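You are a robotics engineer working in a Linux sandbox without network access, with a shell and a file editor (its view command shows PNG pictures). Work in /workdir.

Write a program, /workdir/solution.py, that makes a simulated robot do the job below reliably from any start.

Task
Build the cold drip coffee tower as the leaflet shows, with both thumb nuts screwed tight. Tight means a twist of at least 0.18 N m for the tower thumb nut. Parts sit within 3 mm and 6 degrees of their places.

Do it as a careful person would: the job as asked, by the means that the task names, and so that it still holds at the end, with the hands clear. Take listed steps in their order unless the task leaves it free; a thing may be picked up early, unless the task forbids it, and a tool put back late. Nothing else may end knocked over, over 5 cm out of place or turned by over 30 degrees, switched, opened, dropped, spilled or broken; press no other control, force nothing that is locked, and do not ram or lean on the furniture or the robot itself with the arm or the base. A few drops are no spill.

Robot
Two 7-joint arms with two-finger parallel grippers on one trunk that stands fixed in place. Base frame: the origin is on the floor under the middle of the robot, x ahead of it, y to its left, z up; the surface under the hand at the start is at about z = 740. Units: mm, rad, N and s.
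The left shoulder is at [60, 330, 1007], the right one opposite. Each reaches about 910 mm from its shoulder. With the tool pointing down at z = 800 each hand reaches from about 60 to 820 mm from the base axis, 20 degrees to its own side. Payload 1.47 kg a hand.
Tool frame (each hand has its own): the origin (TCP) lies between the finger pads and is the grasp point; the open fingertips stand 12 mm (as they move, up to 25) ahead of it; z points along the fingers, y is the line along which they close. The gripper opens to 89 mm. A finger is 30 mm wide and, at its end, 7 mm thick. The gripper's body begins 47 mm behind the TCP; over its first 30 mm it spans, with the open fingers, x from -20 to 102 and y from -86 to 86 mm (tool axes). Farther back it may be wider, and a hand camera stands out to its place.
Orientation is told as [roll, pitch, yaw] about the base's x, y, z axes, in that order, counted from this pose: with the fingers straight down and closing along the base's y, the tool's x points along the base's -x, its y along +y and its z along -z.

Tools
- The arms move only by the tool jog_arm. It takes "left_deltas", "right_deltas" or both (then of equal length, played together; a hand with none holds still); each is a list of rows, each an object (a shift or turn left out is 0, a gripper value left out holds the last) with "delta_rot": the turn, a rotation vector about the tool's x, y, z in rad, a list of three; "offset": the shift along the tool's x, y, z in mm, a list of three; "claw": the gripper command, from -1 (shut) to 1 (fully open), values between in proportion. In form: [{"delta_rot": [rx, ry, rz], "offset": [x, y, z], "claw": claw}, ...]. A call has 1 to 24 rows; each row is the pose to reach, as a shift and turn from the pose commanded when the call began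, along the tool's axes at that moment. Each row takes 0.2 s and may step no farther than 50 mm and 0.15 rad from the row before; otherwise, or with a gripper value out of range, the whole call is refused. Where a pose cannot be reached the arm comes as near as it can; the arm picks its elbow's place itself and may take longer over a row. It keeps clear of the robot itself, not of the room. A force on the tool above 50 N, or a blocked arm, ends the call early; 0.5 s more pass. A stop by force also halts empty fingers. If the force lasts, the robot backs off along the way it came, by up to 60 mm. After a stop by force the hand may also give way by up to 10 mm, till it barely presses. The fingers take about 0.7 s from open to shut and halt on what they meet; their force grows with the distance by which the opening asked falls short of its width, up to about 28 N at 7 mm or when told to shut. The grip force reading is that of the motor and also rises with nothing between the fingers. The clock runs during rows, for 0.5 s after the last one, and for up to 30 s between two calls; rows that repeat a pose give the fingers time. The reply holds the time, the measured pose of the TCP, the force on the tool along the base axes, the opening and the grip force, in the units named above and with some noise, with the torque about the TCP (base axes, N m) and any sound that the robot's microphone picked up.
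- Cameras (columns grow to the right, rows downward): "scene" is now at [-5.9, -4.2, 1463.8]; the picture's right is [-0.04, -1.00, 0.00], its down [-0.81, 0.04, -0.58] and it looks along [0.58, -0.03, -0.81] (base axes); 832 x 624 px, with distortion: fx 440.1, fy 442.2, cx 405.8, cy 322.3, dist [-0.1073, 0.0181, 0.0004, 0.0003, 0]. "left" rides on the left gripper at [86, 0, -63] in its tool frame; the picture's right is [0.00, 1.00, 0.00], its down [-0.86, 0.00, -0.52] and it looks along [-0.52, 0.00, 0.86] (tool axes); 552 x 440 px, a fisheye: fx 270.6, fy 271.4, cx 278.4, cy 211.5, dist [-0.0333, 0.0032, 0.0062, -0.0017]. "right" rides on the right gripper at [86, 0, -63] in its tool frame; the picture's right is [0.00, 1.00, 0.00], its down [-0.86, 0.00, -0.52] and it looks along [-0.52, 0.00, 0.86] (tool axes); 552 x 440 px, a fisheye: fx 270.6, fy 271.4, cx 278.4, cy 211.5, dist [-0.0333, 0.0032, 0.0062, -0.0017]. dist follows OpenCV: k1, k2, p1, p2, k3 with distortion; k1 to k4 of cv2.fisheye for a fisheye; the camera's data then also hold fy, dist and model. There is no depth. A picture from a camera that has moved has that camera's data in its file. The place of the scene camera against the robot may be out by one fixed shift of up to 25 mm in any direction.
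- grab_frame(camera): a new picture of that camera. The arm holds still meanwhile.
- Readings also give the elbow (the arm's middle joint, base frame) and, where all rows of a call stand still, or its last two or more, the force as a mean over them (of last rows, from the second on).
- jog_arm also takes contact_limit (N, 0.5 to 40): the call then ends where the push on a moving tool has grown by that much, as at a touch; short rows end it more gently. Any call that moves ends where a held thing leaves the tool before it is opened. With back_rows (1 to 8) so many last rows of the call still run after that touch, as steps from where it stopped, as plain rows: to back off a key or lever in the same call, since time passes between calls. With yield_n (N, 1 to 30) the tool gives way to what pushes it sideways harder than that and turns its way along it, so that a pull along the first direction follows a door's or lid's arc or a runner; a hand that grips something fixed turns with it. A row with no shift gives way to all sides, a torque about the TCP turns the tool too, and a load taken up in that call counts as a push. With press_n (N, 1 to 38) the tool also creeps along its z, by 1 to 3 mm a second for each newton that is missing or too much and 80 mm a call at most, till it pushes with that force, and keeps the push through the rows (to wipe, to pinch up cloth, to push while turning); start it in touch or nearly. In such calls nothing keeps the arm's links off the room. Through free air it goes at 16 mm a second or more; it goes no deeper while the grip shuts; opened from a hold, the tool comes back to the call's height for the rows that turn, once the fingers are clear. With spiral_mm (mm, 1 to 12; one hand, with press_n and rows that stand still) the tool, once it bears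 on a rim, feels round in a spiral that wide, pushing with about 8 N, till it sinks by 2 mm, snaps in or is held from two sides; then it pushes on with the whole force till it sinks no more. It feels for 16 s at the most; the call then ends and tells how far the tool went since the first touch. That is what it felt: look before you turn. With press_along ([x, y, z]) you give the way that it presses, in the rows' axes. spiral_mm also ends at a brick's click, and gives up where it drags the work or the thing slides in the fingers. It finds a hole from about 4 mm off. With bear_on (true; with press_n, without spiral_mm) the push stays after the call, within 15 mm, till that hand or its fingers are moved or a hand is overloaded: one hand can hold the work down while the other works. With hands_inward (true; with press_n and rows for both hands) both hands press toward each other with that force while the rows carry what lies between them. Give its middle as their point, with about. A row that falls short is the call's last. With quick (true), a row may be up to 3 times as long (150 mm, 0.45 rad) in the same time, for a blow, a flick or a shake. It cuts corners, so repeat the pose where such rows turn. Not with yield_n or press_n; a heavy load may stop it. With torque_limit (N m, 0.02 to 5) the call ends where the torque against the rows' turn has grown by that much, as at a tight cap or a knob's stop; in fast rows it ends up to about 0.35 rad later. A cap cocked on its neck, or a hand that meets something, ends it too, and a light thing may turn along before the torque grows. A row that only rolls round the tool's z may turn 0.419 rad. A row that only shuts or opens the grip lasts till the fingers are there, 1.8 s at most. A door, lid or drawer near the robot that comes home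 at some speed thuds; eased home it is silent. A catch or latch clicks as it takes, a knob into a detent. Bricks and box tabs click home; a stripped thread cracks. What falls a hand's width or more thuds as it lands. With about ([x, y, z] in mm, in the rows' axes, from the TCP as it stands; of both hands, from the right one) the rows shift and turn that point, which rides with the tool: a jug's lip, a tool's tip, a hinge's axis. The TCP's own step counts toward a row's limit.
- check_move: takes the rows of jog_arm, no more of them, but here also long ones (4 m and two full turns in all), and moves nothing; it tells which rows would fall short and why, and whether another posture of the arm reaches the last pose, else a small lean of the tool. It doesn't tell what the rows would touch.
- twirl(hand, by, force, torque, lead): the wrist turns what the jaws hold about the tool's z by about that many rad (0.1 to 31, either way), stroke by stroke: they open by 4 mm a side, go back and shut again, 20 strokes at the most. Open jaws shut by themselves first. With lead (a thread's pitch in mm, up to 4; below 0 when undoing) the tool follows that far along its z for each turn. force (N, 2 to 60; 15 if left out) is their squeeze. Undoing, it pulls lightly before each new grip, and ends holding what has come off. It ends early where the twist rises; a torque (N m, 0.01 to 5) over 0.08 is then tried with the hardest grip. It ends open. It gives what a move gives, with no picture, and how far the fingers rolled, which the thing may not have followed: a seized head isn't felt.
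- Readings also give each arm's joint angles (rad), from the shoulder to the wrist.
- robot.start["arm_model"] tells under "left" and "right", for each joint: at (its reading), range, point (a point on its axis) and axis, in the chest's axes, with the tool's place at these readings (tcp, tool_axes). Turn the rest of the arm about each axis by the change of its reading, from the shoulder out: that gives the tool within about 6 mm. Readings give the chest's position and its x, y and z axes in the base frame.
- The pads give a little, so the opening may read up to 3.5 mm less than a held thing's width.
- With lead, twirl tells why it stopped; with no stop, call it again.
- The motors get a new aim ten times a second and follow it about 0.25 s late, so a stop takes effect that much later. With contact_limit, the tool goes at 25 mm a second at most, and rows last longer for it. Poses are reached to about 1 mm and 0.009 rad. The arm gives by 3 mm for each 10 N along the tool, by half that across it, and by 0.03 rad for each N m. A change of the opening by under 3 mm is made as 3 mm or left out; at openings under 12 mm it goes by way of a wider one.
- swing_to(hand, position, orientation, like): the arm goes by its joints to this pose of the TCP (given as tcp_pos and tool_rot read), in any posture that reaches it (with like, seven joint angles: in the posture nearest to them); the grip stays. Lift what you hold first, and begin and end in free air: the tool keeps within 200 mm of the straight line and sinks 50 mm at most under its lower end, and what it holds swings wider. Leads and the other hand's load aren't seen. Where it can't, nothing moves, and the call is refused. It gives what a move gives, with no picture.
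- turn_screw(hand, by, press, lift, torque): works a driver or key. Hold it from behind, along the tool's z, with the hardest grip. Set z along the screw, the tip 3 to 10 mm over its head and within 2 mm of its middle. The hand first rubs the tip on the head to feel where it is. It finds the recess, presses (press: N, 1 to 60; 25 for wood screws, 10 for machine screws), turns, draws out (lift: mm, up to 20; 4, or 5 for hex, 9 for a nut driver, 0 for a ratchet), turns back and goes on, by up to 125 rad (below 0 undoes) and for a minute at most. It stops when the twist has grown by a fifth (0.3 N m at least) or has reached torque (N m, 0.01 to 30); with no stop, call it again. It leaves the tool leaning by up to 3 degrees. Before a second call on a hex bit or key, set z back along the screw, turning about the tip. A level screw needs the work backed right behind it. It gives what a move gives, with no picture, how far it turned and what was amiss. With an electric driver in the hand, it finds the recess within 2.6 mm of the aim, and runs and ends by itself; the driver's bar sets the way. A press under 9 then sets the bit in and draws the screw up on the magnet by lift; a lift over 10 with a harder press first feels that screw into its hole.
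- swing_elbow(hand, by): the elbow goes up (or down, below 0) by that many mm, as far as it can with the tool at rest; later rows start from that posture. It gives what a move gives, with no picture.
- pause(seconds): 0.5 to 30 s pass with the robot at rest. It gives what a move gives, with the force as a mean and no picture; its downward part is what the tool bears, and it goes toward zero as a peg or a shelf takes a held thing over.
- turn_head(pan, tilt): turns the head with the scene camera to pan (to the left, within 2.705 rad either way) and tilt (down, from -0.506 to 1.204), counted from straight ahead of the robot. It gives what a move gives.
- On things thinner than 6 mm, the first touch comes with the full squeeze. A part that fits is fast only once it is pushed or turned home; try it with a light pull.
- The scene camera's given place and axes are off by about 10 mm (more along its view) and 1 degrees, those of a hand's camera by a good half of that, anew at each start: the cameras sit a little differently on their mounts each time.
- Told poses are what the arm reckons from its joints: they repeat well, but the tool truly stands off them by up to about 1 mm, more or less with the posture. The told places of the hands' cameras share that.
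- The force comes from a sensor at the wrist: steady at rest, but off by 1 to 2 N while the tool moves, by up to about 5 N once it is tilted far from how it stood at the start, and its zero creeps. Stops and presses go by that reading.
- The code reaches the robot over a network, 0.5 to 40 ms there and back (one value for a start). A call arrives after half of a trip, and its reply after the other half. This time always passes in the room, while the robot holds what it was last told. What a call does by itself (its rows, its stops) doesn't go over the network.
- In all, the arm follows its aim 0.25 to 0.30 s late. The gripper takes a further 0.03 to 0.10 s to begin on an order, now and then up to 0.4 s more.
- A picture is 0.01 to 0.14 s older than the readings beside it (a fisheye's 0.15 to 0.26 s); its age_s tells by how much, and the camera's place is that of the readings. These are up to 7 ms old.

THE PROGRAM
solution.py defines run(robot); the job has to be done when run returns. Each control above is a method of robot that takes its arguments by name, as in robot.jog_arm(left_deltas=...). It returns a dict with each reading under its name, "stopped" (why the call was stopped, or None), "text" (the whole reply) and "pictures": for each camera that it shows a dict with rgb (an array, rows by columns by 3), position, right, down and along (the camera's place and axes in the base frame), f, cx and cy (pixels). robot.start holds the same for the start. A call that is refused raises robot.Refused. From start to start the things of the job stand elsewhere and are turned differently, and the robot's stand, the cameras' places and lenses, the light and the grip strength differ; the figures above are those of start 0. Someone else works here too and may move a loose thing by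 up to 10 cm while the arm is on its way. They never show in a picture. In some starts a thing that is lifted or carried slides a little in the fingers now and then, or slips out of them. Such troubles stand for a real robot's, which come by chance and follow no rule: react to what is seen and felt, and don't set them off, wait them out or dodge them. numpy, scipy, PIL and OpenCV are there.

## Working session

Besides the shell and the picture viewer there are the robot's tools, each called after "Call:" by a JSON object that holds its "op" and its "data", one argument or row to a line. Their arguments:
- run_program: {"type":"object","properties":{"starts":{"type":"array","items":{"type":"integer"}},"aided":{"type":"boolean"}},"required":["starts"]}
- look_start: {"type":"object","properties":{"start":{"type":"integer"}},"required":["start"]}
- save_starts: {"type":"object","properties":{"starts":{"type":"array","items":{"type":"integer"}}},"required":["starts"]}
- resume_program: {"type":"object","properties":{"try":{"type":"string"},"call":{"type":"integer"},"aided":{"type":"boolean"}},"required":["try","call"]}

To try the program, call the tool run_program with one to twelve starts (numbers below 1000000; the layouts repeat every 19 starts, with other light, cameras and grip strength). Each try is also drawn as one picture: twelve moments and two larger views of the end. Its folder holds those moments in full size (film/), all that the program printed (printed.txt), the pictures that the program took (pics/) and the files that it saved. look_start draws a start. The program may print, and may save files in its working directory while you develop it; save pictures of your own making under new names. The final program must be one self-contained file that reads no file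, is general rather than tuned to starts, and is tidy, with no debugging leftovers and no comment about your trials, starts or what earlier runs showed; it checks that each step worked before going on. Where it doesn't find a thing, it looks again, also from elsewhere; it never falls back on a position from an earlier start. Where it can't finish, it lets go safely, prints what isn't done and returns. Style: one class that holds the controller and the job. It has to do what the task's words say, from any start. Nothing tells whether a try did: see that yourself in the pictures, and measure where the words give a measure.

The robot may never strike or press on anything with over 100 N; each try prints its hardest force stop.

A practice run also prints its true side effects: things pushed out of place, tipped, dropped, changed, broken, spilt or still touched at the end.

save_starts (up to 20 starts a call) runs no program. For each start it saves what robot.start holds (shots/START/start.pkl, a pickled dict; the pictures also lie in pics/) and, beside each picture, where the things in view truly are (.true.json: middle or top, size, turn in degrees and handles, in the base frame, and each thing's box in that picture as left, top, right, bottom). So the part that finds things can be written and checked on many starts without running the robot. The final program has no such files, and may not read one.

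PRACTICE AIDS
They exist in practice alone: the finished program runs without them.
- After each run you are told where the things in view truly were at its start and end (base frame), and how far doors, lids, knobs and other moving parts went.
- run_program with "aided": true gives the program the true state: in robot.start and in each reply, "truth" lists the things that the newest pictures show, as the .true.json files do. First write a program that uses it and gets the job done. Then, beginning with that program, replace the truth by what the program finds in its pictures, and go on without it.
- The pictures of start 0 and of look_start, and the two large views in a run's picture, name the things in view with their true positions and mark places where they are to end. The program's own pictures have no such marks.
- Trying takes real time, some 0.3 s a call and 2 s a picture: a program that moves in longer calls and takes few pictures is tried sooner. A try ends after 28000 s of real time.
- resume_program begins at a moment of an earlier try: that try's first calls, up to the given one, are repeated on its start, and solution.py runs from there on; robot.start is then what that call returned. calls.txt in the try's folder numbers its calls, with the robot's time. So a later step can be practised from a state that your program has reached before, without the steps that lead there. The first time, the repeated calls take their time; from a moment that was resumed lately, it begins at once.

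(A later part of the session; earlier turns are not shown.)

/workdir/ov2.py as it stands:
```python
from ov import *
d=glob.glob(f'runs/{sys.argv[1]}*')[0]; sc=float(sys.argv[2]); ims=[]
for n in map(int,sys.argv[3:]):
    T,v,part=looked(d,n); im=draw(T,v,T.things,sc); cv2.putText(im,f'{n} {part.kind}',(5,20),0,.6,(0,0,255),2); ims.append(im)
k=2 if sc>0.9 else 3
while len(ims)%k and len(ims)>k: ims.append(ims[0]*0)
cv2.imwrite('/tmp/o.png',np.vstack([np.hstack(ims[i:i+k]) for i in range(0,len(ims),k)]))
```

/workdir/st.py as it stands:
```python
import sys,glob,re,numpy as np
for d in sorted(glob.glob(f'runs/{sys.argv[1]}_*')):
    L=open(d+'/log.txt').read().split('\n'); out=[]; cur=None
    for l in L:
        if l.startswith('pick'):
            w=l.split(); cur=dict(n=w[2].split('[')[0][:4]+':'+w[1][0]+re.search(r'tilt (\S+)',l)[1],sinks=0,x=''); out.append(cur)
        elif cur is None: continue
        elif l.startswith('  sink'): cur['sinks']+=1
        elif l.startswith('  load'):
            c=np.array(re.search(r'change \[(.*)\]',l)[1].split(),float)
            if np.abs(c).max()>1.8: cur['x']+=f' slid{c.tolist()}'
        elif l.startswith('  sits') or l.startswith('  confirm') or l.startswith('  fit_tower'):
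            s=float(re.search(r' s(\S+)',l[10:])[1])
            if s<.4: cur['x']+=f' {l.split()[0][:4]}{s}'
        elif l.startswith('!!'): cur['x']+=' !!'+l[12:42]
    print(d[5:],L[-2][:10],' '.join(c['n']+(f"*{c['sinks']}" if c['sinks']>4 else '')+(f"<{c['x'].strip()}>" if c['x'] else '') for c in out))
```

Call:
{"op": "run_program", "data": {
  "starts": [2,4,5,6,7,8,9,10,15,18],
  "aided": true
}}

```text
start 2: the program ran to its end; ended at 1075 s after 569 calls; force stops 0; side effects: none; picture: runs/020_start2/film.png
truly, at the start (base frame, mm): drip tower base middle [592.0, -201.0, 842.0], turned 15.0 degrees; coffee beaker middle [533.0, 249.0, 767.0], turned 127.0 degrees; beaker funnel middle [463.0, 82.0, 747.0], turned -123.0 degrees; amber filter cup middle [433.0, -154.0, 761.0], turned -27.0 degrees; mesh basket middle [383.0, -632.0, 758.0], turned -53.0 degrees; spreader lid middle [372.0, -389.0, 748.0], turned 63.0 degrees; brass drip nozzle middle [546.0, -578.0, 756.0], turned -150.0 degrees; blue water flask middle [692.0, -444.0, 771.0], turned 156.0 degrees; wooden flask lid middle [531.0, -465.0, 775.0], turned -71.0 degrees; tower post middle [716.0, 34.0, 777.0], turned 160.0 degrees; tower post middle [711.0, 160.0, 777.0], turned 33.0 degrees; tower post middle [545.0, 77.0, 787.0], turned 71.0 degrees; tower post middle [473.0, 148.0, 777.0], turned -166.0 degrees; tower plate middle [556.0, 92.0, 745.0], turned -88.0 degrees; tower plate middle [653.0, -443.0, 745.0], turned -105.0 degrees; tower thumb nut middle [406.0, 320.0, 747.0], turned -100.0 degrees
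truly, at the end (base frame, mm): drip tower base middle [592.0, -201.0, 842.0], turned 15.0 degrees; coffee beaker middle [593.0, -201.0, 783.0], turned 131.0 degrees; beaker funnel middle [593.0, -201.0, 812.0], turned 46.0 degrees; amber filter cup middle [593.0, -200.0, 860.0], turned -22.0 degrees; mesh basket middle [593.0, -199.0, 872.0], turned -49.0 degrees; spreader lid middle [594.0, -200.0, 893.0], turned 62.0 degrees; brass drip nozzle middle [592.0, -201.0, 930.0], turned -150.0 degrees; blue water flask middle [592.0, -202.0, 966.0], turned -169.0 degrees; wooden flask lid middle [593.0, -201.0, 1004.0], turned -67.0 degrees; tower post middle [529.0, -219.0, 884.0], turned 155.0 degrees; tower post middle [656.0, -184.0, 884.0], turned 15.0 degrees; tower post middle [529.0, -219.0, 799.0], turned 121.0 degrees; tower post middle [655.0, -183.0, 799.0], turned 165.0 degrees; tower plate middle [593.0, -201.0, 842.0], turned -164.0 degrees; tower plate middle [593.0, -201.0, 927.0], turned 15.0 degrees; tower thumb nut middle [656.0, -183.0, 946.0], turned -94.0 degrees
beaker funnel Setback: the funnel slipped out of the fingers
funnel post post plate cup basket spreader post post plate nut nut nozzle flask Setback: the flask is no longer where it was
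flask lid The tower is built and both nuts are tight.

start 4: the program ran to its end; ended at 805 s after 415 calls; force stops 0; side effects: none; picture: runs/020_start4/film.png
truly, at the start (base frame, mm): drip tower base middle [510.0, 4.0, 842.0], turned -90.0 degrees; coffee beaker middle [353.0, 40.0, 767.0], turned 147.0 degrees; beaker funnel middle [461.0, 403.0, 747.0], turned 84.0 degrees; amber filter cup middle [617.0, 17.0, 761.0], turned -85.0 degrees; mesh basket middle [392.0, -84.0, 758.0], turned -20.0 degrees; spreader lid middle [350.0, -367.0, 748.0], turned 138.0 degrees; brass drip nozzle middle [412.0, -445.0, 756.0], turned 23.0 degrees; blue water flask middle [364.0, -259.0, 771.0], turned -37.0 degrees; wooden flask lid middle [495.0, -331.0, 775.0], turned -76.0 degrees; tower post middle [586.0, 284.0, 750.0], turned -89.0 degrees; tower post middle [433.0, 202.0, 777.0], turned 38.0 degrees; tower post middle [431.0, 27.0, 777.0], turned -46.0 degrees; tower post middle [594.0, 72.0, 777.0], turned -131.0 degrees; tower plate middle [520.0, 249.0, 745.0], turned -78.0 degrees; tower plate middle [596.0, -282.0, 745.0], turned 81.0 degrees; tower thumb nut middle [326.0, 241.0, 747.0], turned 31.0 degrees
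truly, at the end (base frame, mm): drip tower base middle [510.0, 4.0, 842.0], turned -90.0 degrees; coffee beaker middle [510.0, 4.0, 783.0], turned 146.0 degrees; beaker funnel middle [510.0, 4.0, 812.0], turned 84.0 degrees; amber filter cup middle [511.0, 3.0, 860.0], turned -86.0 degrees; mesh basket middle [512.0, 3.0, 872.0], turned -20.0 degrees; spreader lid middle [511.0, 3.0, 893.0], turned 137.0 degrees; brass drip nozzle middle [511.0, 4.0, 930.0], turned 22.0 degrees; blue water flask middle [511.0, 4.0, 966.0], turned -37.0 degrees; wooden flask lid middle [511.0, 4.0, 1004.0], turned -77.0 degrees; tower post middle [511.0, 70.0, 884.0], turned 16.0 degrees; tower post middle [510.0, -62.0, 799.0], turned -64.0 degrees; tower post middle [510.0, -61.0, 884.0], turned -26.0 degrees; tower post middle [512.0, 70.0, 799.0], turned -157.0 degrees; tower plate middle [511.0, 4.0, 927.0], turned -91.0 degrees; tower plate middle [511.0, 4.0, 842.0], turned 90.0 degrees; tower thumb nut middle [511.0, 70.0, 946.0], turned 31.0 degrees
beaker funnel post post plate cup basket spreader post post plate nut nut nozzle flask lid The tower is built and both nuts are tight.

start 5: the program ran to its end; ended at 978 s after 515 calls; force stops 0; side effects: none; picture: runs/020_start5/film.png
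truly, at the start (base frame, mm): drip tower base middle [685.0, 16.0, 842.0], turned -128.0 degrees; coffee beaker middle [558.0, 214.0, 767.0], turned 50.0 degrees; beaker funnel middle [537.0, 67.0, 747.0], turned -86.0 degrees; amber filter cup middle [484.0, -471.0, 761.0], turned 83.0 degrees; mesh basket middle [459.0, -180.0, 758.0], turned -176.0 degrees; spreader lid middle [465.0, -345.0, 748.0], turned 81.0 degrees; brass drip nozzle middle [507.0, -22.0, 756.0], turned 128.0 degrees; blue water flask middle [672.0, -272.0, 781.0], turned -168.0 degrees; wooden flask lid middle [555.0, -332.0, 775.0], turned -89.0 degrees; tower post middle [395.0, 318.0, 777.0], turned 164.0 degrees; tower post middle [754.0, 190.0, 777.0], turned 16.0 degrees; tower post middle [649.0, 201.0, 750.0], turned 93.0 degrees; tower post middle [532.0, 479.0, 787.0], turned 144.0 degrees; tower plate middle [520.0, 459.0, 745.0], turned 79.0 degrees; tower plate middle [675.0, -343.0, 745.0], turned -88.0 degrees; tower thumb nut middle [483.0, 235.0, 747.0], turned 84.0 degrees
truly, at the end (base frame, mm): drip tower base middle [573.0, -53.0, 842.0], turned -149.0 degrees; coffee beaker middle [573.0, -54.0, 783.0], turned 45.0 degrees; beaker funnel middle [573.0, -55.0, 812.0], turned -89.0 degrees; amber filter cup middle [575.0, -52.0, 860.0], turned 80.0 degrees; mesh basket middle [575.0, -52.0, 872.0], turned -179.0 degrees; spreader lid middle [575.0, -52.0, 893.0], turned 78.0 degrees; brass drip nozzle middle [574.0, -53.0, 930.0], turned 127.0 degrees; blue water flask middle [574.0, -52.0, 966.0], turned -171.0 degrees; wooden flask lid middle [574.0, -52.0, 1004.0], turned -91.0 degrees; tower post middle [630.0, -19.0, 799.0], turned -120.0 degrees; tower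 post middle [517.0, -87.0, 884.0], turned 12.0 degrees; tower post middle [630.0, -19.0, 884.0], turned 166.0 degrees; tower post middle [517.0, -87.0, 799.0], turned 174.0 degrees; tower plate middle [574.0, -53.0, 842.0], turned 31.0 degrees; tower plate middle [574.0, -53.0, 927.0], turned -149.0 degrees; tower thumb nut middle [630.0, -19.0, 946.0], turned 76.0 degrees
beaker funnel post post plate cup basket spreader post post plate nut nut nozzle flask lid The tower is built and both nuts are tight.

start 6: the program ran to its end; ended at 1331 s after 655 calls; force stops 0; side effects: drip flask broken; picture: runs/020_start6/film.png
truly, at the start (base frame, mm): drip tower base middle [579.0, -117.0, 842.0], turned 0.0 degrees; coffee beaker middle [772.0, -67.0, 767.0], turned -39.0 degrees; beaker funnel middle [542.0, 100.0, 747.0], turned 137.0 degrees; amber filter cup middle [607.0, -224.0, 761.0], turned -36.0 degrees; mesh basket middle [658.0, -314.0, 758.0], turned 6.0 degrees; spreader lid middle [525.0, -335.0, 748.0], turned 3.0 degrees; brass drip nozzle middle [471.0, -552.0, 756.0], turned -31.0 degrees; blue water flask middle [717.0, -427.0, 781.0], turned 74.0 degrees; wooden flask lid middle [611.0, -528.0, 775.0], turned -92.0 degrees; tower post middle [488.0, 71.0, 777.0], turned 87.0 degrees; tower post middle [691.0, 256.0, 777.0], turned 28.0 degrees; tower post middle [499.0, -3.0, 777.0], turned 43.0 degrees; tower post middle [502.0, 200.0, 777.0], turned -130.0 degrees; tower plate middle [635.0, 42.0, 745.0], turned -97.0 degrees; tower plate middle [706.0, -461.0, 745.0], turned -83.0 degrees; tower thumb nut middle [559.0, 203.0, 747.0], turned 151.0 degrees
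truly, at the end (base frame, mm): drip tower base middle [579.0, -116.0, 842.0], turned -1.0 degrees; coffee beaker middle [580.0, -116.0, 783.0], turned -17.0 degrees; beaker funnel middle [580.0, -116.0, 812.0], turned 136.0 degrees; amber filter cup middle [580.0, -116.0, 860.0], turned -37.0 degrees; mesh basket middle [580.0, -116.0, 872.0], turned 6.0 degrees; spreader lid middle [581.0, -116.0, 893.0], turned 2.0 degrees; brass drip nozzle middle [579.0, -116.0, 930.0], turned -32.0 degrees; blue water flask middle [-10906.0, -14097.0, -59981.0], turned 71.0 degrees; wooden flask lid middle [611.0, -528.0, 775.0], turned -92.0 degrees; tower post middle [645.0, -117.0, 799.0], turned 86.0 degrees; tower post middle [645.0, -117.0, 884.0], turned 39.0 degrees; tower post middle [513.0, -116.0, 799.0], turned 42.0 degrees; tower post middle [514.0, -115.0, 884.0], turned -132.0 degrees; tower plate middle [580.0, -117.0, 842.0], turned -180.0 degrees; tower plate middle [579.0, -116.0, 927.0], turned -1.0 degrees; tower thumb nut middle [645.0, -117.0, 946.0], turned 152.0 degrees
beaker funnel post post plate cup basket spreader post post plate Setback: the flask is no longer where it was
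plate nut nut nozzle flask Setback: no flask can be taken to its seat
flask Setback: no flask can be taken to its seat
flask Setback: no flask can be taken to its seat
flask Setback: no flask can be taken to its seat
flask Setback: no flask can be taken to its seat
flask Setback: no flask can be taken to its seat
Not done: flask not built in, lid not built in

start 7: the program ran to its end; ended at 774 s after 410 calls; force stops 0; side effects: none; picture: runs/020_start7/film.png
truly, at the start (base frame, mm): drip tower base middle [458.0, 27.0, 842.0], turned -98.0 degrees; coffee beaker middle [305.0, 355.0, 767.0], turned 129.0 degrees; beaker funnel middle [327.0, 265.0, 747.0], turned -20.0 degrees; amber filter cup middle [298.0, 68.0, 761.0], turned -49.0 degrees; mesh basket middle [308.0, -156.0, 758.0], turned -65.0 degrees; spreader lid middle [286.0, -401.0, 748.0], turned -119.0 degrees; brass drip nozzle middle [327.0, -8.0, 756.0], turned 93.0 degrees; blue water flask middle [292.0, -272.0, 771.0], turned -153.0 degrees; wooden flask lid middle [418.0, -361.0, 775.0], turned -95.0 degrees; tower post middle [569.0, 408.0, 777.0], turned 149.0 degrees; tower post middle [489.0, 328.0, 777.0], turned -177.0 degrees; tower post middle [499.0, 270.0, 777.0], turned -153.0 degrees; tower post middle [325.0, 454.0, 777.0], turned -99.0 degrees; tower plate middle [415.0, 255.0, 745.0], turned -97.0 degrees; tower plate middle [676.0, 94.0, 745.0], turned 0.0 degrees; tower thumb nut middle [641.0, 302.0, 747.0], turned -89.0 degrees
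truly, at the end (base frame, mm): drip tower base middle [457.0, 27.0, 842.0], turned -98.0 degrees; coffee beaker middle [456.0, 28.0, 783.0], turned 132.0 degrees; beaker funnel middle [456.0, 28.0, 812.0], turned -18.0 degrees; amber filter cup middle [458.0, 26.0, 860.0], turned -46.0 degrees; mesh basket middle [458.0, 26.0, 872.0], turned -62.0 degrees; spreader lid middle [459.0, 27.0, 893.0], turned -117.0 degrees; brass drip nozzle middle [457.0, 27.0, 930.0], turned 95.0 degrees; blue water flask middle [457.0, 28.0, 966.0], turned -148.0 degrees; wooden flask lid middle [458.0, 28.0, 1004.0], turned -92.0 degrees; tower post middle [448.0, -38.0, 884.0], turned 151.0 degrees; tower post middle [466.0, 92.0, 799.0], turned -176.0 degrees; tower post middle [467.0, 92.0, 884.0], turned -150.0 degrees; tower post middle [448.0, -38.0, 799.0], turned -85.0 degrees; tower plate middle [457.0, 26.0, 842.0], turned -98.0 degrees; tower plate middle [457.0, 27.0, 927.0], turned -98.0 degrees; tower thumb nut middle [467.0, 92.0, 946.0], turned -89.0 degrees
beaker funnel post post plate cup basket spreader post post plate nut nut nozzle flask lid The tower is built and both nuts are tight.

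start 8: the program ran to its end; ended at 902 s after 466 calls; force stops 0; side effects: none; picture: runs/020_start8/film.png
truly, at the start (base frame, mm): drip tower base middle [641.0, 102.0, 842.0], turned 89.0 degrees; coffee beaker middle [429.0, 435.0, 767.0], turned 45.0 degrees; beaker funnel middle [395.0, 146.0, 747.0], turned -81.0 degrees; amber filter cup middle [499.0, 75.0, 761.0], turned 79.0 degrees; mesh basket middle [360.0, -235.0, 758.0], turned -21.0 degrees; spreader lid middle [456.0, -419.0, 748.0], turned 96.0 degrees; brass drip nozzle middle [600.0, -358.0, 756.0], turned -126.0 degrees; blue water flask middle [557.0, -209.0, 770.0], turned -131.0 degrees; wooden flask lid middle [456.0, -273.0, 775.0], turned -107.0 degrees; tower post middle [384.0, 297.0, 777.0], turned -149.0 degrees; tower post middle [343.0, 210.0, 777.0], turned 127.0 degrees; tower post middle [581.0, 278.0, 777.0], turned 102.0 degrees; tower post middle [392.0, 75.0, 777.0], turned -21.0 degrees; tower plate middle [501.0, 214.0, 745.0], turned -74.0 degrees; tower plate middle [616.0, -154.0, 745.0], turned 82.0 degrees; tower thumb nut middle [733.0, 301.0, 747.0], turned -100.0 degrees
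truly, at the end (base frame, mm): drip tower base middle [641.0, 102.0, 842.0], turned 89.0 degrees; coffee beaker middle [642.0, 102.0, 783.0], turned 45.0 degrees; beaker funnel middle [642.0, 102.0, 812.0], turned -81.0 degrees; amber filter cup middle [642.0, 101.0, 860.0], turned 78.0 degrees; mesh basket middle [642.0, 101.0, 872.0], turned -22.0 degrees; spreader lid middle [642.0, 100.0, 893.0], turned 73.0 degrees; brass drip nozzle middle [641.0, 103.0, 930.0], turned -115.0 degrees; blue water flask middle [641.0, 104.0, 966.0], turned -110.0 degrees; wooden flask lid middle [641.0, 104.0, 1004.0], turned -108.0 degrees; tower post middle [642.0, 168.0, 799.0], turned -68.0 degrees; tower post middle [642.0, 168.0, 884.0], turned 127.0 degrees; tower post middle [640.0, 36.0, 884.0], turned 101.0 degrees; tower post middle [640.0, 37.0, 799.0], turned -98.0 degrees; tower plate middle [641.0, 101.0, 842.0], turned -91.0 degrees; tower plate middle [642.0, 103.0, 927.0], turned 89.0 degrees; tower thumb nut middle [640.0, 36.0, 946.0], turned -100.0 degrees
beaker funnel post post plate cup basket spreader post post plate nut nut nozzle Setback: the flask is no longer where it was
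nozzle flask lid The tower is built and both nuts are tight.

start 9: the program ran to its end; ended at 860 s after 431 calls; force stops 0; side effects: none; picture: runs/020_start9/film.png
truly, at the start (base frame, mm): drip tower base middle [439.0, -158.0, 842.0], turned 34.0 degrees; coffee beaker middle [571.0, 357.0, 767.0], turned -81.0 degrees; beaker funnel middle [450.0, 323.0, 747.0], turned 95.0 degrees; amber filter cup middle [641.0, -117.0, 761.0], turned -33.0 degrees; mesh basket middle [599.0, -491.0, 758.0], turned 79.0 degrees; spreader lid middle [351.0, -536.0, 748.0], turned 162.0 degrees; brass drip nozzle middle [617.0, -6.0, 756.0], turned -135.0 degrees; blue water flask middle [345.0, -325.0, 771.0], turned 171.0 degrees; wooden flask lid middle [490.0, -438.0, 775.0], turned -90.0 degrees; tower post middle [456.0, 24.0, 777.0], turned -149.0 degrees; tower post middle [639.0, 179.0, 777.0], turned 6.0 degrees; tower post middle [611.0, 49.0, 777.0], turned -40.0 degrees; tower post middle [443.0, 142.0, 760.0], turned -54.0 degrees; tower plate middle [468.0, 163.0, 745.0], turned -99.0 degrees; tower plate middle [591.0, -323.0, 745.0], turned 91.0 degrees; tower thumb nut middle [659.0, 251.0, 747.0], turned -37.0 degrees
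truly, at the end (base frame, mm): drip tower base middle [439.0, -158.0, 842.0], turned 34.0 degrees; coffee beaker middle [439.0, -159.0, 783.0], turned -80.0 degrees; beaker funnel middle [439.0, -160.0, 812.0], turned 96.0 degrees; amber filter cup middle [439.0, -159.0, 860.0], turned -33.0 degrees; mesh basket middle [608.0, -498.0, 758.0], turned 82.0 degrees; spreader lid middle [439.0, -158.0, 883.0], turned 162.0 degrees; brass drip nozzle middle [617.0, -6.0, 756.0], turned -135.0 degrees; blue water flask middle [345.0, -325.0, 771.0], turned 171.0 degrees; wooden flask lid middle [490.0, -438.0, 775.0], turned -90.0 degrees; tower post middle [384.0, -195.0, 799.0], turned -141.0 degrees; tower post middle [639.0, 179.0, 777.0], turned 6.0 degrees; tower post middle [495.0, -121.0, 799.0], turned 4.0 degrees; tower post middle [443.0, 142.0, 760.0], turned -54.0 degrees; tower plate middle [468.0, 163.0, 745.0], turned -99.0 degrees; tower plate middle [439.0, -158.0, 842.0], turned 34.0 degrees; tower thumb nut middle [659.0, 251.0, 747.0], turned -37.0 degrees
beaker funnel post post plate cup basket Setback: the basket slipped out of the fingers
spreader Setback: the spreader does not sit as it should
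spreader Setback: no spreader can be taken to its seat
spreader Setback: no spreader can be taken to its seat
spreader Setback: no spreader can be taken to its seat
spreader Setback: no spreader can be taken to its seat
spreader Setback: no spreader can be taken to its seat
Not done: spreader not built in, post not built in, post not built in, plate not built in, nut not built in, nut not built in, nozzle not built in, flask not built in, lid not built in

start 10: the program ran to its end; ended at 884 s after 468 calls; force stops 0; side effects: none; picture: runs/020_start10/film.png
truly, at the start (base frame, mm): drip tower base middle [633.0, -48.0, 842.0], turned 168.0 degrees; coffee beaker middle [385.0, 363.0, 767.0], turned 162.0 degrees; beaker funnel middle [427.0, -77.0, 747.0], turned 171.0 degrees; amber filter cup middle [394.0, -306.0, 761.0], turned -48.0 degrees; mesh basket middle [605.0, -399.0, 758.0], turned -108.0 degrees; spreader lid middle [486.0, -447.0, 748.0], turned 95.0 degrees; brass drip nozzle middle [438.0, -460.0, 756.0], turned 171.0 degrees; blue water flask middle [680.0, -202.0, 781.0], turned 63.0 degrees; wooden flask lid middle [522.0, -329.0, 775.0], turned -75.0 degrees; tower post middle [537.0, 445.0, 777.0], turned 104.0 degrees; tower post middle [486.0, 172.0, 787.0], turned 30.0 degrees; tower post middle [437.0, 114.0, 787.0], turned 97.0 degrees; tower post middle [720.0, 235.0, 777.0], turned 0.0 degrees; tower plate middle [462.0, 176.0, 745.0], turned -110.0 degrees; tower plate middle [681.0, -231.0, 745.0], turned -64.0 degrees; tower thumb nut middle [437.0, 298.0, 747.0], turned -14.0 degrees
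truly, at the end (base frame, mm): drip tower base middle [577.0, -37.0, 842.0], turned 168.0 degrees; coffee beaker middle [577.0, -39.0, 783.0], turned 162.0 degrees; beaker funnel middle [577.0, -39.0, 812.0], turned -179.0 degrees; amber filter cup middle [577.0, -37.0, 860.0], turned -49.0 degrees; mesh basket middle [577.0, -37.0, 872.0], turned -109.0 degrees; spreader lid middle [577.0, -36.0, 893.0], turned 94.0 degrees; brass drip nozzle middle [576.0, -37.0, 930.0], turned 170.0 degrees; blue water flask middle [576.0, -38.0, 966.0], turned 61.0 degrees; wooden flask lid middle [577.0, -37.0, 1004.0], turned -76.0 degrees; tower post middle [513.0, -23.0, 884.0], turned 107.0 degrees; tower post middle [642.0, -52.0, 799.0], turned 126.0 degrees; tower post middle [512.0, -24.0, 799.0], turned 17.0 degrees; tower post middle [642.0, -51.0, 884.0], turned -32.0 degrees; tower plate middle [577.0, -38.0, 842.0], turned 169.0 degrees; tower plate middle [577.0, -37.0, 927.0], turned -12.0 degrees; tower thumb nut middle [513.0, -24.0, 946.0], turned -14.0 degrees
beaker funnel post post plate cup basket spreader post post plate nut nut nozzle flask lid The tower is built and both nuts are tight.

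start 15: the program ran to its end; ended at 1010 s after 509 calls; force stops 0; side effects: drip basket on the floor; picture: runs/020_start15/film.png
truly, at the start (base frame, mm): drip tower base middle [712.0, 57.0, 842.0], turned -178.0 degrees; coffee beaker middle [496.0, 212.0, 767.0], turned 170.0 degrees; beaker funnel middle [456.0, 487.0, 747.0], turned -72.0 degrees; amber filter cup middle [548.0, 43.0, 761.0], turned -94.0 degrees; mesh basket middle [413.0, 30.0, 758.0], turned -83.0 degrees; spreader lid middle [473.0, -395.0, 748.0], turned 152.0 degrees; brass drip nozzle middle [481.0, -21.0, 756.0], turned -8.0 degrees; blue water flask middle [609.0, -413.0, 771.0], turned 170.0 degrees; wooden flask lid middle [520.0, -255.0, 775.0], turned -96.0 degrees; tower post middle [556.0, 458.0, 777.0], turned 163.0 degrees; tower post middle [794.0, 152.0, 777.0], turned 58.0 degrees; tower post middle [510.0, 393.0, 777.0], turned 84.0 degrees; tower post middle [611.0, 272.0, 760.0], turned 168.0 degrees; tower plate middle [600.0, 235.0, 745.0], turned -98.0 degrees; tower plate middle [666.0, -116.0, 745.0], turned 104.0 degrees; tower thumb nut middle [572.0, 362.0, 747.0], turned 170.0 degrees
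truly, at the end (base frame, mm): drip tower base middle [575.0, 59.0, 842.0], turned -179.0 degrees; coffee beaker middle [575.0, 59.0, 783.0], turned 171.0 degrees; beaker funnel middle [575.0, 60.0, 812.0], turned -70.0 degrees; amber filter cup middle [576.0, 59.0, 860.0], turned -93.0 degrees; spreader lid middle [473.0, -395.0, 748.0], turned 152.0 degrees; brass drip nozzle middle [441.0, -61.0, 756.0], turned -8.0 degrees; blue water flask middle [609.0, -413.0, 771.0], turned 170.0 degrees; wooden flask lid middle [520.0, -255.0, 775.0], turned -96.0 degrees; tower post middle [510.0, 59.0, 799.0], turned 178.0 degrees; tower post middle [794.0, 152.0, 777.0], turned 58.0 degrees; tower post middle [641.0, 59.0, 799.0], turned 152.0 degrees; tower post middle [611.0, 272.0, 760.0], turned 168.0 degrees; tower plate middle [600.0, 235.0, 745.0], turned -98.0 degrees; tower plate middle [575.0, 59.0, 842.0], turned 180.0 degrees; tower thumb nut middle [572.0, 362.0, 747.0], turned 170.0 degrees; tower thumb nut middle [476.0, 150.0, 747.0], turned 98.0 degrees
beaker funnel post Setback: the post is no longer where it was
post post plate cup basket Setback: the basket slipped out of the fingers
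basket Setback: the fingers missed the basket
basket Setback: no basket can be taken to its seat
basket Setback: no basket can be taken to its seat
basket Setback: no basket can be taken to its seat
basket Setback: no basket can be taken to its seat
Not done: basket not built in, spreader not built in, post not built in, post not built in, plate not built in, nut not built in, nut not built in, nozzle not built in, flask not built in, lid not built in

start 18: the program ran to its end; ended at 1137 s after 521 calls; force stops 0; side effects: none; picture: runs/020_start18/film.png
truly, at the start (base frame, mm): drip tower base middle [636.0, -18.0, 842.0], turned -87.0 degrees; coffee beaker middle [608.0, 233.0, 767.0], turned -31.0 degrees; beaker funnel middle [527.0, -27.0, 747.0], turned -142.0 degrees; amber filter cup middle [504.0, -118.0, 761.0], turned 142.0 degrees; mesh basket middle [462.0, -283.0, 758.0], turned -26.0 degrees; spreader lid middle [572.0, -518.0, 748.0], turned -105.0 degrees; brass drip nozzle middle [809.0, -120.0, 766.0], turned -89.0 degrees; blue water flask middle [731.0, -262.0, 781.0], turned -86.0 degrees; wooden flask lid middle [591.0, -379.0, 775.0], turned -75.0 degrees; tower post middle [469.0, 249.0, 777.0], turned -32.0 degrees; tower post middle [485.0, 203.0, 777.0], turned -10.0 degrees; tower post middle [546.0, 16.0, 777.0], turned -176.0 degrees; tower post middle [692.0, 386.0, 777.0], turned -112.0 degrees; tower plate middle [791.0, -87.0, 745.0], turned -93.0 degrees; tower plate middle [713.0, -344.0, 745.0], turned -115.0 degrees; tower thumb nut middle [594.0, 119.0, 747.0], turned 36.0 degrees
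truly, at the end (base frame, mm): drip tower base middle [636.0, -18.0, 842.0], turned -87.0 degrees; coffee beaker middle [636.0, -19.0, 783.0], turned -28.0 degrees; beaker funnel middle [636.0, -19.0, 812.0], turned -139.0 degrees; amber filter cup middle [636.0, -18.0, 860.0], turned 146.0 degrees; mesh basket middle [637.0, -17.0, 872.0], turned -22.0 degrees; spreader lid middle [637.0, -17.0, 893.0], turned -109.0 degrees; brass drip nozzle middle [460.0, -21.0, 756.0], turned 150.0 degrees; blue water flask middle [461.0, 79.0, 771.0], turned -87.0 degrees; wooden flask lid middle [591.0, -379.0, 775.0], turned -75.0 degrees; tower post middle [632.0, 48.0, 799.0], turned 54.0 degrees; tower post middle [640.0, -84.0, 799.0], turned -141.0 degrees; tower post middle [641.0, -84.0, 884.0], turned -171.0 degrees; tower post middle [632.0, 48.0, 884.0], turned -109.0 degrees; tower plate middle [791.0, -87.0, 745.0], turned -93.0 degrees; tower plate middle [636.0, -17.0, 842.0], turned -86.0 degrees; tower thumb nut middle [594.0, 119.0, 747.0], turned 36.0 degrees
beaker funnel post post plate cup basket spreader post post plate Setback: no plate can be taken to its seat
plate Setback: no plate can be taken to its seat
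plate Setback: no plate can be taken to its seat
plate Setback: no plate can be taken to its seat
plate Setback: no plate can be taken to its seat
plate Setback: no plate can be taken to its seat
Not done: plate not built in, nut not built in, nut not built in, nozzle not built in, flask not built in, lid not built in
```

```bash
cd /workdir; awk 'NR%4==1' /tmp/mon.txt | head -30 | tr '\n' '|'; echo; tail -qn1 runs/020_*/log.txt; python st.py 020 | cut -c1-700
```

```text
bash: line 199: setsid: command not found|
real 1217 cpu 82 rss 334 began 24484
real 1712 cpu 460 rss 819 began 24467
real 2350 cpu 846 rss 341 began 24468
real 1615 cpu 154 rss 549 began 24453
real 1198 cpu 107 rss 334 began 24453
real 1349 cpu 101 rss 336 began 24468
real 4671 cpu 3025 rss 665 began 24469
real 1110 cpu 68 rss 363 began 24483
real 1307 cpu 128 rss 420 began 24453
real 1615 cpu 495 rss 515 began 24453
020_start10 real 1217  beak:l0 funn:l0 post:l35 post:l35 plat:r0 cup:r0 bask:r0 spre:r0 post:l-12 post:l0 flas:r0 plat:r0 nut:r0 nut:l0 nozz:r0 flas:l0 lid:r0<!! is built and both nuts are ti>
020_start15 real 1712  nozz:l0 cup:l0 beak:l0 funn:l0 post:l35<!!the post is no longer where it> post:l35 post:l35 plat:r0 cup:l0 bask:l0<!!the basket slipped out of the  sits0.18> bask:r55<conf0.31 !!the fingers missed the basket sits0.2 !!no basket can be taken to its  !!no basket can be taken to its  !!no basket can be taken to its  !!no basket can be taken to its  !! basket not built in, spreader>
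020_start18 real 2350  beak:l0 funn:l0 post:l35 post:l35 nozz:r24 flas:r0 plat:r0*11 cup:l0 bask:r0 spre:r0<slid[-0.9, -0.9, 5.5]> post:r0*5 post:l0 nut:l-35<!!no plate can be taken to its s !!no plate can be taken to its s !!no plate can be taken to its s !!no plate can be taken to its s !!no plate can be taken to its s !!no plate can be taken to its s !! plate not built in, nut not b>
020_start2 real 1615  beak:r24*11 funn:r0<!!the funnel slipped out of the> funn:r0 post:l35<slid[-1.0, 0.3, 2.6]> post:r35 plat:r0*10 cup:r0*6 bask:r0 spre:r0 post:r-12 post:r-24 plat:r0<slid[-0.9, 0.6, 3.7]> nut:r0*6 nut:l0 nut:r0*6<slid[-2.4, 0.3, 1.5]> nozz:r0 flas:r0<conf0.06 !!the flask is no longer where i sits0.14> flas:r35 lid:r0<!! is built and both nuts are ti>
020_start4 real 1198  beak:l0*5 funn:l0 post:l35 post:l35*7 plat:r0 cup:l0<conf0.37> bask:l0 spre:r0 post:l0 post:l35 plat:l0 nut:l0 nut:r0 nozz:r0<fit_0.36> flas:l0 lid:r0<!! is built and both nuts are ti>
020_start5 real 1349  nozz:l0 funn:l0 beak:l0 funn:l0 post:l35*7 post:l35 plat:l0 cup:r0 bask:l0 spre:r0 post:l12 post:l35 flas:r0 plat:r0 nut:l0 nut:r0 nozz:l0 flas:r0 lid:r0<!! is built and both nuts are ti>
020_start6 real 4671  beak:r24*5 funn:l0 post:r35 post:r35 plat:r0 cup:r0 bask:r0 spre:r0 post:r0 post:l-24 flas:r0<conf0.03 !!the flask is no longer where i> plat:r0 nut:l0 nut:l0 nut:r0 nozz:r0<!!no flask can be taken to its s !!no flask can be taken to its s !!no flask can be taken to its s !!no flask can be taken to its s !!no flask can be taken to its s !!no flask can be taken to its s !! flask not built in, lid not b>
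020_start7 real 1110  beak:l0*5 funn:l0 post:l35 post:l35 plat:l0 cup:l0 bask:l0 spre:r0 post:l0 post:l0 plat:l0<fit_0.39> nut:r0 nut:l0 nozz:l0<fit_0.39> flas:r0 lid:r0<!! is built and both nuts are ti>
020_start8 real 1307  beak:l0 funn:l0 post:l35 post:l35 plat:l0 cup:l0 bask:l0 spre:r-12 post:l12 post:l0 plat:l0 nut:l0<slid[-2.4, 0.1, 2.2]> nut:l12 nut:l0 nozz:r-12<!!the flask is no longer where i> nozz:r-12 flas:r-12 lid:l12<!! is built and both nuts are ti>
020_start9 real 1615  beak:l0 funn:l0 post:r35 post:r35 plat:r0 cup:r0 bask:r0<!!the basket slipped out of the  sits0.3> spre:r0<sits0.15 !!the spreader does not sit as i sits0.29 !!no spreader can be taken to it !!no spreader can be taken to it !!no spreader can be taken to it !!no spreader can be taken to it !!no spreader can be taken to it !! spreader not built in, post n>
```

```bash
cd /workdir; grep -n -E "^(==|!!|pick|truth)" runs/020_start6/log.txt | cut -c1-200 | sed -n '3,50p'; grep -E "^found" runs/020_start6/log.txt | head -3 | tr ' ' '\n' | grep -A3 flask | tr '\n' ' '
```

```text
43:truth flask[717.0, -427.0, 781.0]t0 lid[611.0, -528.0, 775.0]t0
45:== beaker 16 0 call 40 real 170
47:pick right beaker[771.8 -67.4 740. ]t0.0 tilt 24 grasp [11.2  0.  54.4] open 72 pick [767.29 -78.41 794.29   1.18   0.42  -0.  ] place [ 579.91 -128.66  810.29    1.56    0.42    0.  ]
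91:== funnel 65 0 call 67 real 261
93:pick left funnel[541.2 101.  740. ]t0.0 tilt 0 grasp [ 0.   0.  30.7] open 72 pick [541.17 101.05 770.65   3.73  -0.     0.  ] place [ 580.81 -116.62  835.65    3.72   -0.     -0.  ]
125:== post 22 -66.0 call 86 real 302
127:pick right post[498.8  -2.8 740. ]t0.0 tilt 35 grasp [28.5  0.  70.8] open 38 pick [502.13  14.09 814.39   4.52   0.61   0.  ] place [516.38 -98.66 836.39   4.51   0.61  -0.  ]
170:== post 22 66.0 call 113 real 382
172:pick right post[487.2  71.9 740. ]t0.0 tilt 35 grasp [28.5  0.  70.8] open 38 pick [480.65  87.83 814.39   5.11   0.61  -0.  ] place [ 639.65 -100.71  836.39    5.1     0.61   -0.  ]
213:== plate 97 0 call 139 real 457
215:pick right plate[634.3  43.4 740. ]t0.0 tilt 0 grasp [-15.   0.  25.] open 70 pick [636.12  58.3  765.01   4.59   0.     0.  ] place [ 595.02 -116.68  862.      3.14    0.     -0.  ]
257:== cup 99 0 call 166 real 515
259:pick right cup[ 607.6 -224.3  740. ]t0.0 tilt 0 grasp [ 0.   0.  45.5] open 66 pick [ 607.6  -224.27  785.45    3.73   -0.      0.  ] place [ 580.06 -117.08  884.45    3.73    0.     -0.  ]
292:== basket 114 0 call 186 real 547
294:pick right basket[ 658.8 -313.8  740. ]t0.0 tilt 0 grasp [ 0.   0.  52.7] open 66 pick [ 658.79 -313.8   792.65    3.14   -0.      0.  ] place [ 580.91 -117.55  906.65    3.13    0.     -0.  ]
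329:== spreader 145 0 call 207 real 594
331:pick right spreader[ 525.5 -335.3  740. ]t0.0 tilt 0 grasp [ 0.   0.  31.7] open 66 pick [ 525.49 -335.33  771.65    3.14    0.     -0.  ] place [ 580.98 -116.61  916.65    3.14    0.     -0.  ]
363:== post 107 -66.0 call 226 real 628
365:pick right post[501.5 200.9 740. ]t0.0 tilt 0 grasp [ 0.   0.  80.8] open 38 pick [501.51 200.9  820.77   3.73  -0.     0.  ] place [ 514.62 -116.12  927.77    3.72    0.     -0.  ]
407:== post 107 66.0 call 252 real 710
409:pick left post[690.6 256.3 740. ]t0.0 tilt -24 grasp [-19.4   0.   76. ] open 38 pick [681.2  265.68 817.32   2.36  -0.42  -0.  ] place [ 635.12 -109.45  924.32    2.55   -0.42    0.  ]
451:== plate 182 0 call 278 real 807
453:pick right flask[ 716.9 -427.9  750. ]t0.0 tilt 0 grasp [ 0.   0.  64.5] open 72 pick [ 716.94 -427.88  814.45    2.95   -0.      0.  ] place [ 400.   -260.    804.45    2.95   -0.      0.  ]
477:!! Setback: the flask is no longer where it was
478:== clear 295
481:== survey 297
552:truth beaker[580.0, -117.0, 783.0]t0 funnel[580.0, -117.0, 812.0]t0 cup[580.0, -117.0, 860.0]t0 basket[580.0, -116.0, 872.0]t0 lid[581.0, -116.0, 893.0]t0 flask[-10906.0, -14097.0, -59981.0]t3 lid
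554:== plate 182 0 call 365 real 1078
556:pick right plate[ 706.3 -460.6  740. ]t0.0 tilt 0 grasp [ 0.  0. 25.] open 70 pick [ 706.33 -460.6   765.01    1.69   -0.      0.  ] place [ 580.09 -116.54  947.01    3.13    0.     -0.  ]
596:== nut 192 -66.0 call 391 real 1152
598:pick left nut[570.4 338.3 740. ]t0.0 tilt 0 grasp [ 0.   0.  27.8] open 44 pick [570.37 338.27 767.78   3.14  -0.    -0.  ] place [ 514.04 -115.94  966.78    3.13    0.      0.  ]
633:== nut 192 66.0 call 413 real 1199
636:pick left nut[558.6 204.4 740. ]t0.0 tilt 0 grasp [ 0.   0.  27.8] open 44 pick [558.64 204.4  767.78   2.75   0.     0.  ] place [440.    80.   767.78   2.75  -0.     0.  ]
663:pick right nut[441.6  80.1 740. ]t0.0 tilt 0 grasp [ 0.   0.  27.8] open 44 pick [441.62  80.06 767.78   3.93   0.    -0.  ] place [ 645.11 -116.02  966.78    3.92   -0.     -0.  ]
698:== nozzle 174 0 call 455 real 1285
700:pick right nozzle[ 471.7 -552.5  740. ]t0.0 tilt 0 grasp [ 0.   0.  44.9] open 56 pick [ 471.65 -552.53  784.91    2.75    0.     -0.  ] place [ 579.76 -116.39  958.91    2.74    0.     -0.  ]
733:== flask 195 0 call 475 real 1331
734:!! Setback: no flask can be taken to its seat
735:== clear 475
736:== survey 475
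774:truth beaker[580.0, -116.0, 783.0]t0 funnel[580.0, -116.0, 812.0]t0 cup[580.0, -116.0, 860.0]t0 basket[580.0, -116.0, 872.0]t0 lid[581.0, -116.0, 893.0]t0 nozzle[579.0, -116.0, 930.0]t0 flask[-109
776:== flask 195 0 call 511 real 2011
777:!! Setback: no flask can be taken to its seat
778:== clear 511
779:== survey 511
817:truth beaker[580.0, -116.0, 783.0]t0 funnel[580.0, -116.0, 812.0]t0 cup[580.0, -116.0, 860.0]t0 basket[580.0, -116.0, 872.0]t0 lid[581.0, -116.0, 893.0]t0 nozzle[579.0, -116.0, 930.0]t0 flask[-109
819:== flask 195 0 call 547 real 2525
820:!! Setback: no flask can be taken to its seat
flask[ 716.9 -427.9  -- flask[ 934.2 -142.4  -- flask[ 934.1 -143.9  
```

```bash
cd /workdir; sed -n 453,480p runs/020_start6/log.txt | cut -c1-170; export OMP_NUM_THREADS=1; grep -o "pic right no.[0-9]*" <(sed -n 453,480p runs/020_start6/log.txt)
```

```text
pick right flask[ 716.9 -427.9  750. ]t0.0 tilt 0 grasp [ 0.   0.  64.5] open 72 pick [ 716.94 -427.88  814.45    2.95   -0.      0.  ] place [ 400.   -260.    804.45    
   #280 jog_arm r t566 [715.9, -427.3, 882.7] [0.0, 0.0, 2.944] F[0.4, -0.5, -0.1] w30.0   q[-0.187, 0.761, 0.063, 1.187, -0.047, 1.196, 0.073]
   #281 jog_arm r t567 [715.6, -427.4, 882.3] [0.0, -0.002, 2.944] F[-0.1, -0.2, -0.5] w71.9   q[-0.187, 0.761, 0.063, 1.189, -0.047, 1.196, 0.073]
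   #282 pic right no.63
  confirm flask[ 717.2 -427.7  750.1]t0.0 s0.57 n124
   #283 jog_arm r t568 [717.2, -427.8, 880.1] [0.0, -0.002, 2.944] F[0.0, -0.1, -0.5] w71.9   q[-0.187, 0.771, 0.063, 1.176, -0.047, 1.196, 0.073]
   #284 jog_arm r t572 [717.5, -427.1, 813.8] [0.0, -0.002, 2.944] F[-0.1, -0.2, 0.2] w71.9 6.0 
   #285 jog_arm r t574 [717.5, -427.0, 814.0] [0.0, -0.002, 2.944] F[0.1, -0.3, -0.2] w53.5   q[-0.185, 0.841, 0.058, 1.25, -0.049, 1.054, 0.075]
   #286 jog_arm r t575 [717.4, -427.2, 884.3] [0.0, -0.002, 2.944] F[0.1, -0.4, -0.7] w53.5   q[-0.183, 0.768, 0.058, 1.169, -0.042, 1.206, 0.072]
   #287 jog_arm r t579 [399.4, -261.3, 873.1] [-0.002, -0.002, 2.944] F[0.2, -0.4, -0.9] w53.5   q[0.002, -0.279, 0.197, 2.616, 0.077, 0.803, 0.337]
   #288 pic right no.64
  gauge flask[ 398.5 -261.2  809.7]t0.4 s0.66 n110
  gauge flask[ 398.2 -261.1  809.7]t0.7 s0.69 n110
  load [-0.8  0.2 63.4] change [-0.6  0.2 -0.6]
   #289 jog_arm r t580 [400.1, -260.3, 868.5] [0.0, 0.007, 2.953] F[-0.3, -0.2, -0.5] w53.5   q[0.003, -0.272, 0.202, 2.627, 0.073, 0.777, 0.335]
   #290 jog_arm r t584 [400.7, -259.9, 810.2] [0.0, 0.007, 2.953] F[0.3, -0.5, -0.6] w53.5 9.0 
  sink to 747.0 -> [ 400.4 -260.   746.8] False
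   #291 jog_arm r t586 [400.6, -260.3, 801.3] [0.0, 0.007, 2.953] F[0.3, -0.1, -0.6] w53.5 4.5 
  sink to 737.5 -> [ 400.3 -260.4  737.9] False
   #292 jog_arm r t588 [400.6, -260.3, 801.3] [0.0, 0.007, 2.953] F[0.1, -0.1, -0.2] w64.0   q[-0.009, -0.08, 0.216, 2.688, 0.03, 0.527, 0.37]
   #293 jog_arm r t589 [400.6, -260.4, 836.4] [0.0, 0.007, 2.953] F[0.0, 0.0, -0.2] w64.0   q[0.0, -0.188, 0.208, 2.662, 0.059, 0.658, 0.347]
   #294 pic right no.65
   #295 jog_arm r t590 [400.6, -260.0, 871.5] [0.0, 0.007, 2.953] F[0.1, -0.4, -0.4] w64.0   q[0.007, -0.278, 0.199, 2.621, 0.073, 0.787, 0.335]
  confirm flask[ 400.3 -260.7  740. ]t0.0 s0.03 n124
!! Setback: the flask is no longer where it was
== clear 295
   #296 jog_arm r t593 [298.9, -399.3, 1099.6] [-0.002, 0.002, 3.138] F[-0.1, -0.2, 0.0] w64.0   q[-0.113, -0.777, -0.101, 2.297, -0.068, 1.616, -0.185]
   #297 swing_to r t594 [300.0, -400.2, 1100.1] [-0.002, 0.002, 3.138] F[0.1, -0.3, -0.1] w64.0   q[-0.276, -0.764, -0.007, 2.293, -0.003, 1.613, -0.276]
pic right no.63
pic right no.64
pic right no.65
```

```bash
cd /workdir; export OMP_NUM_THREADS=1; python ov2.py 020_start6 1.0 64 65 66 67
```

```text
(no output)
```

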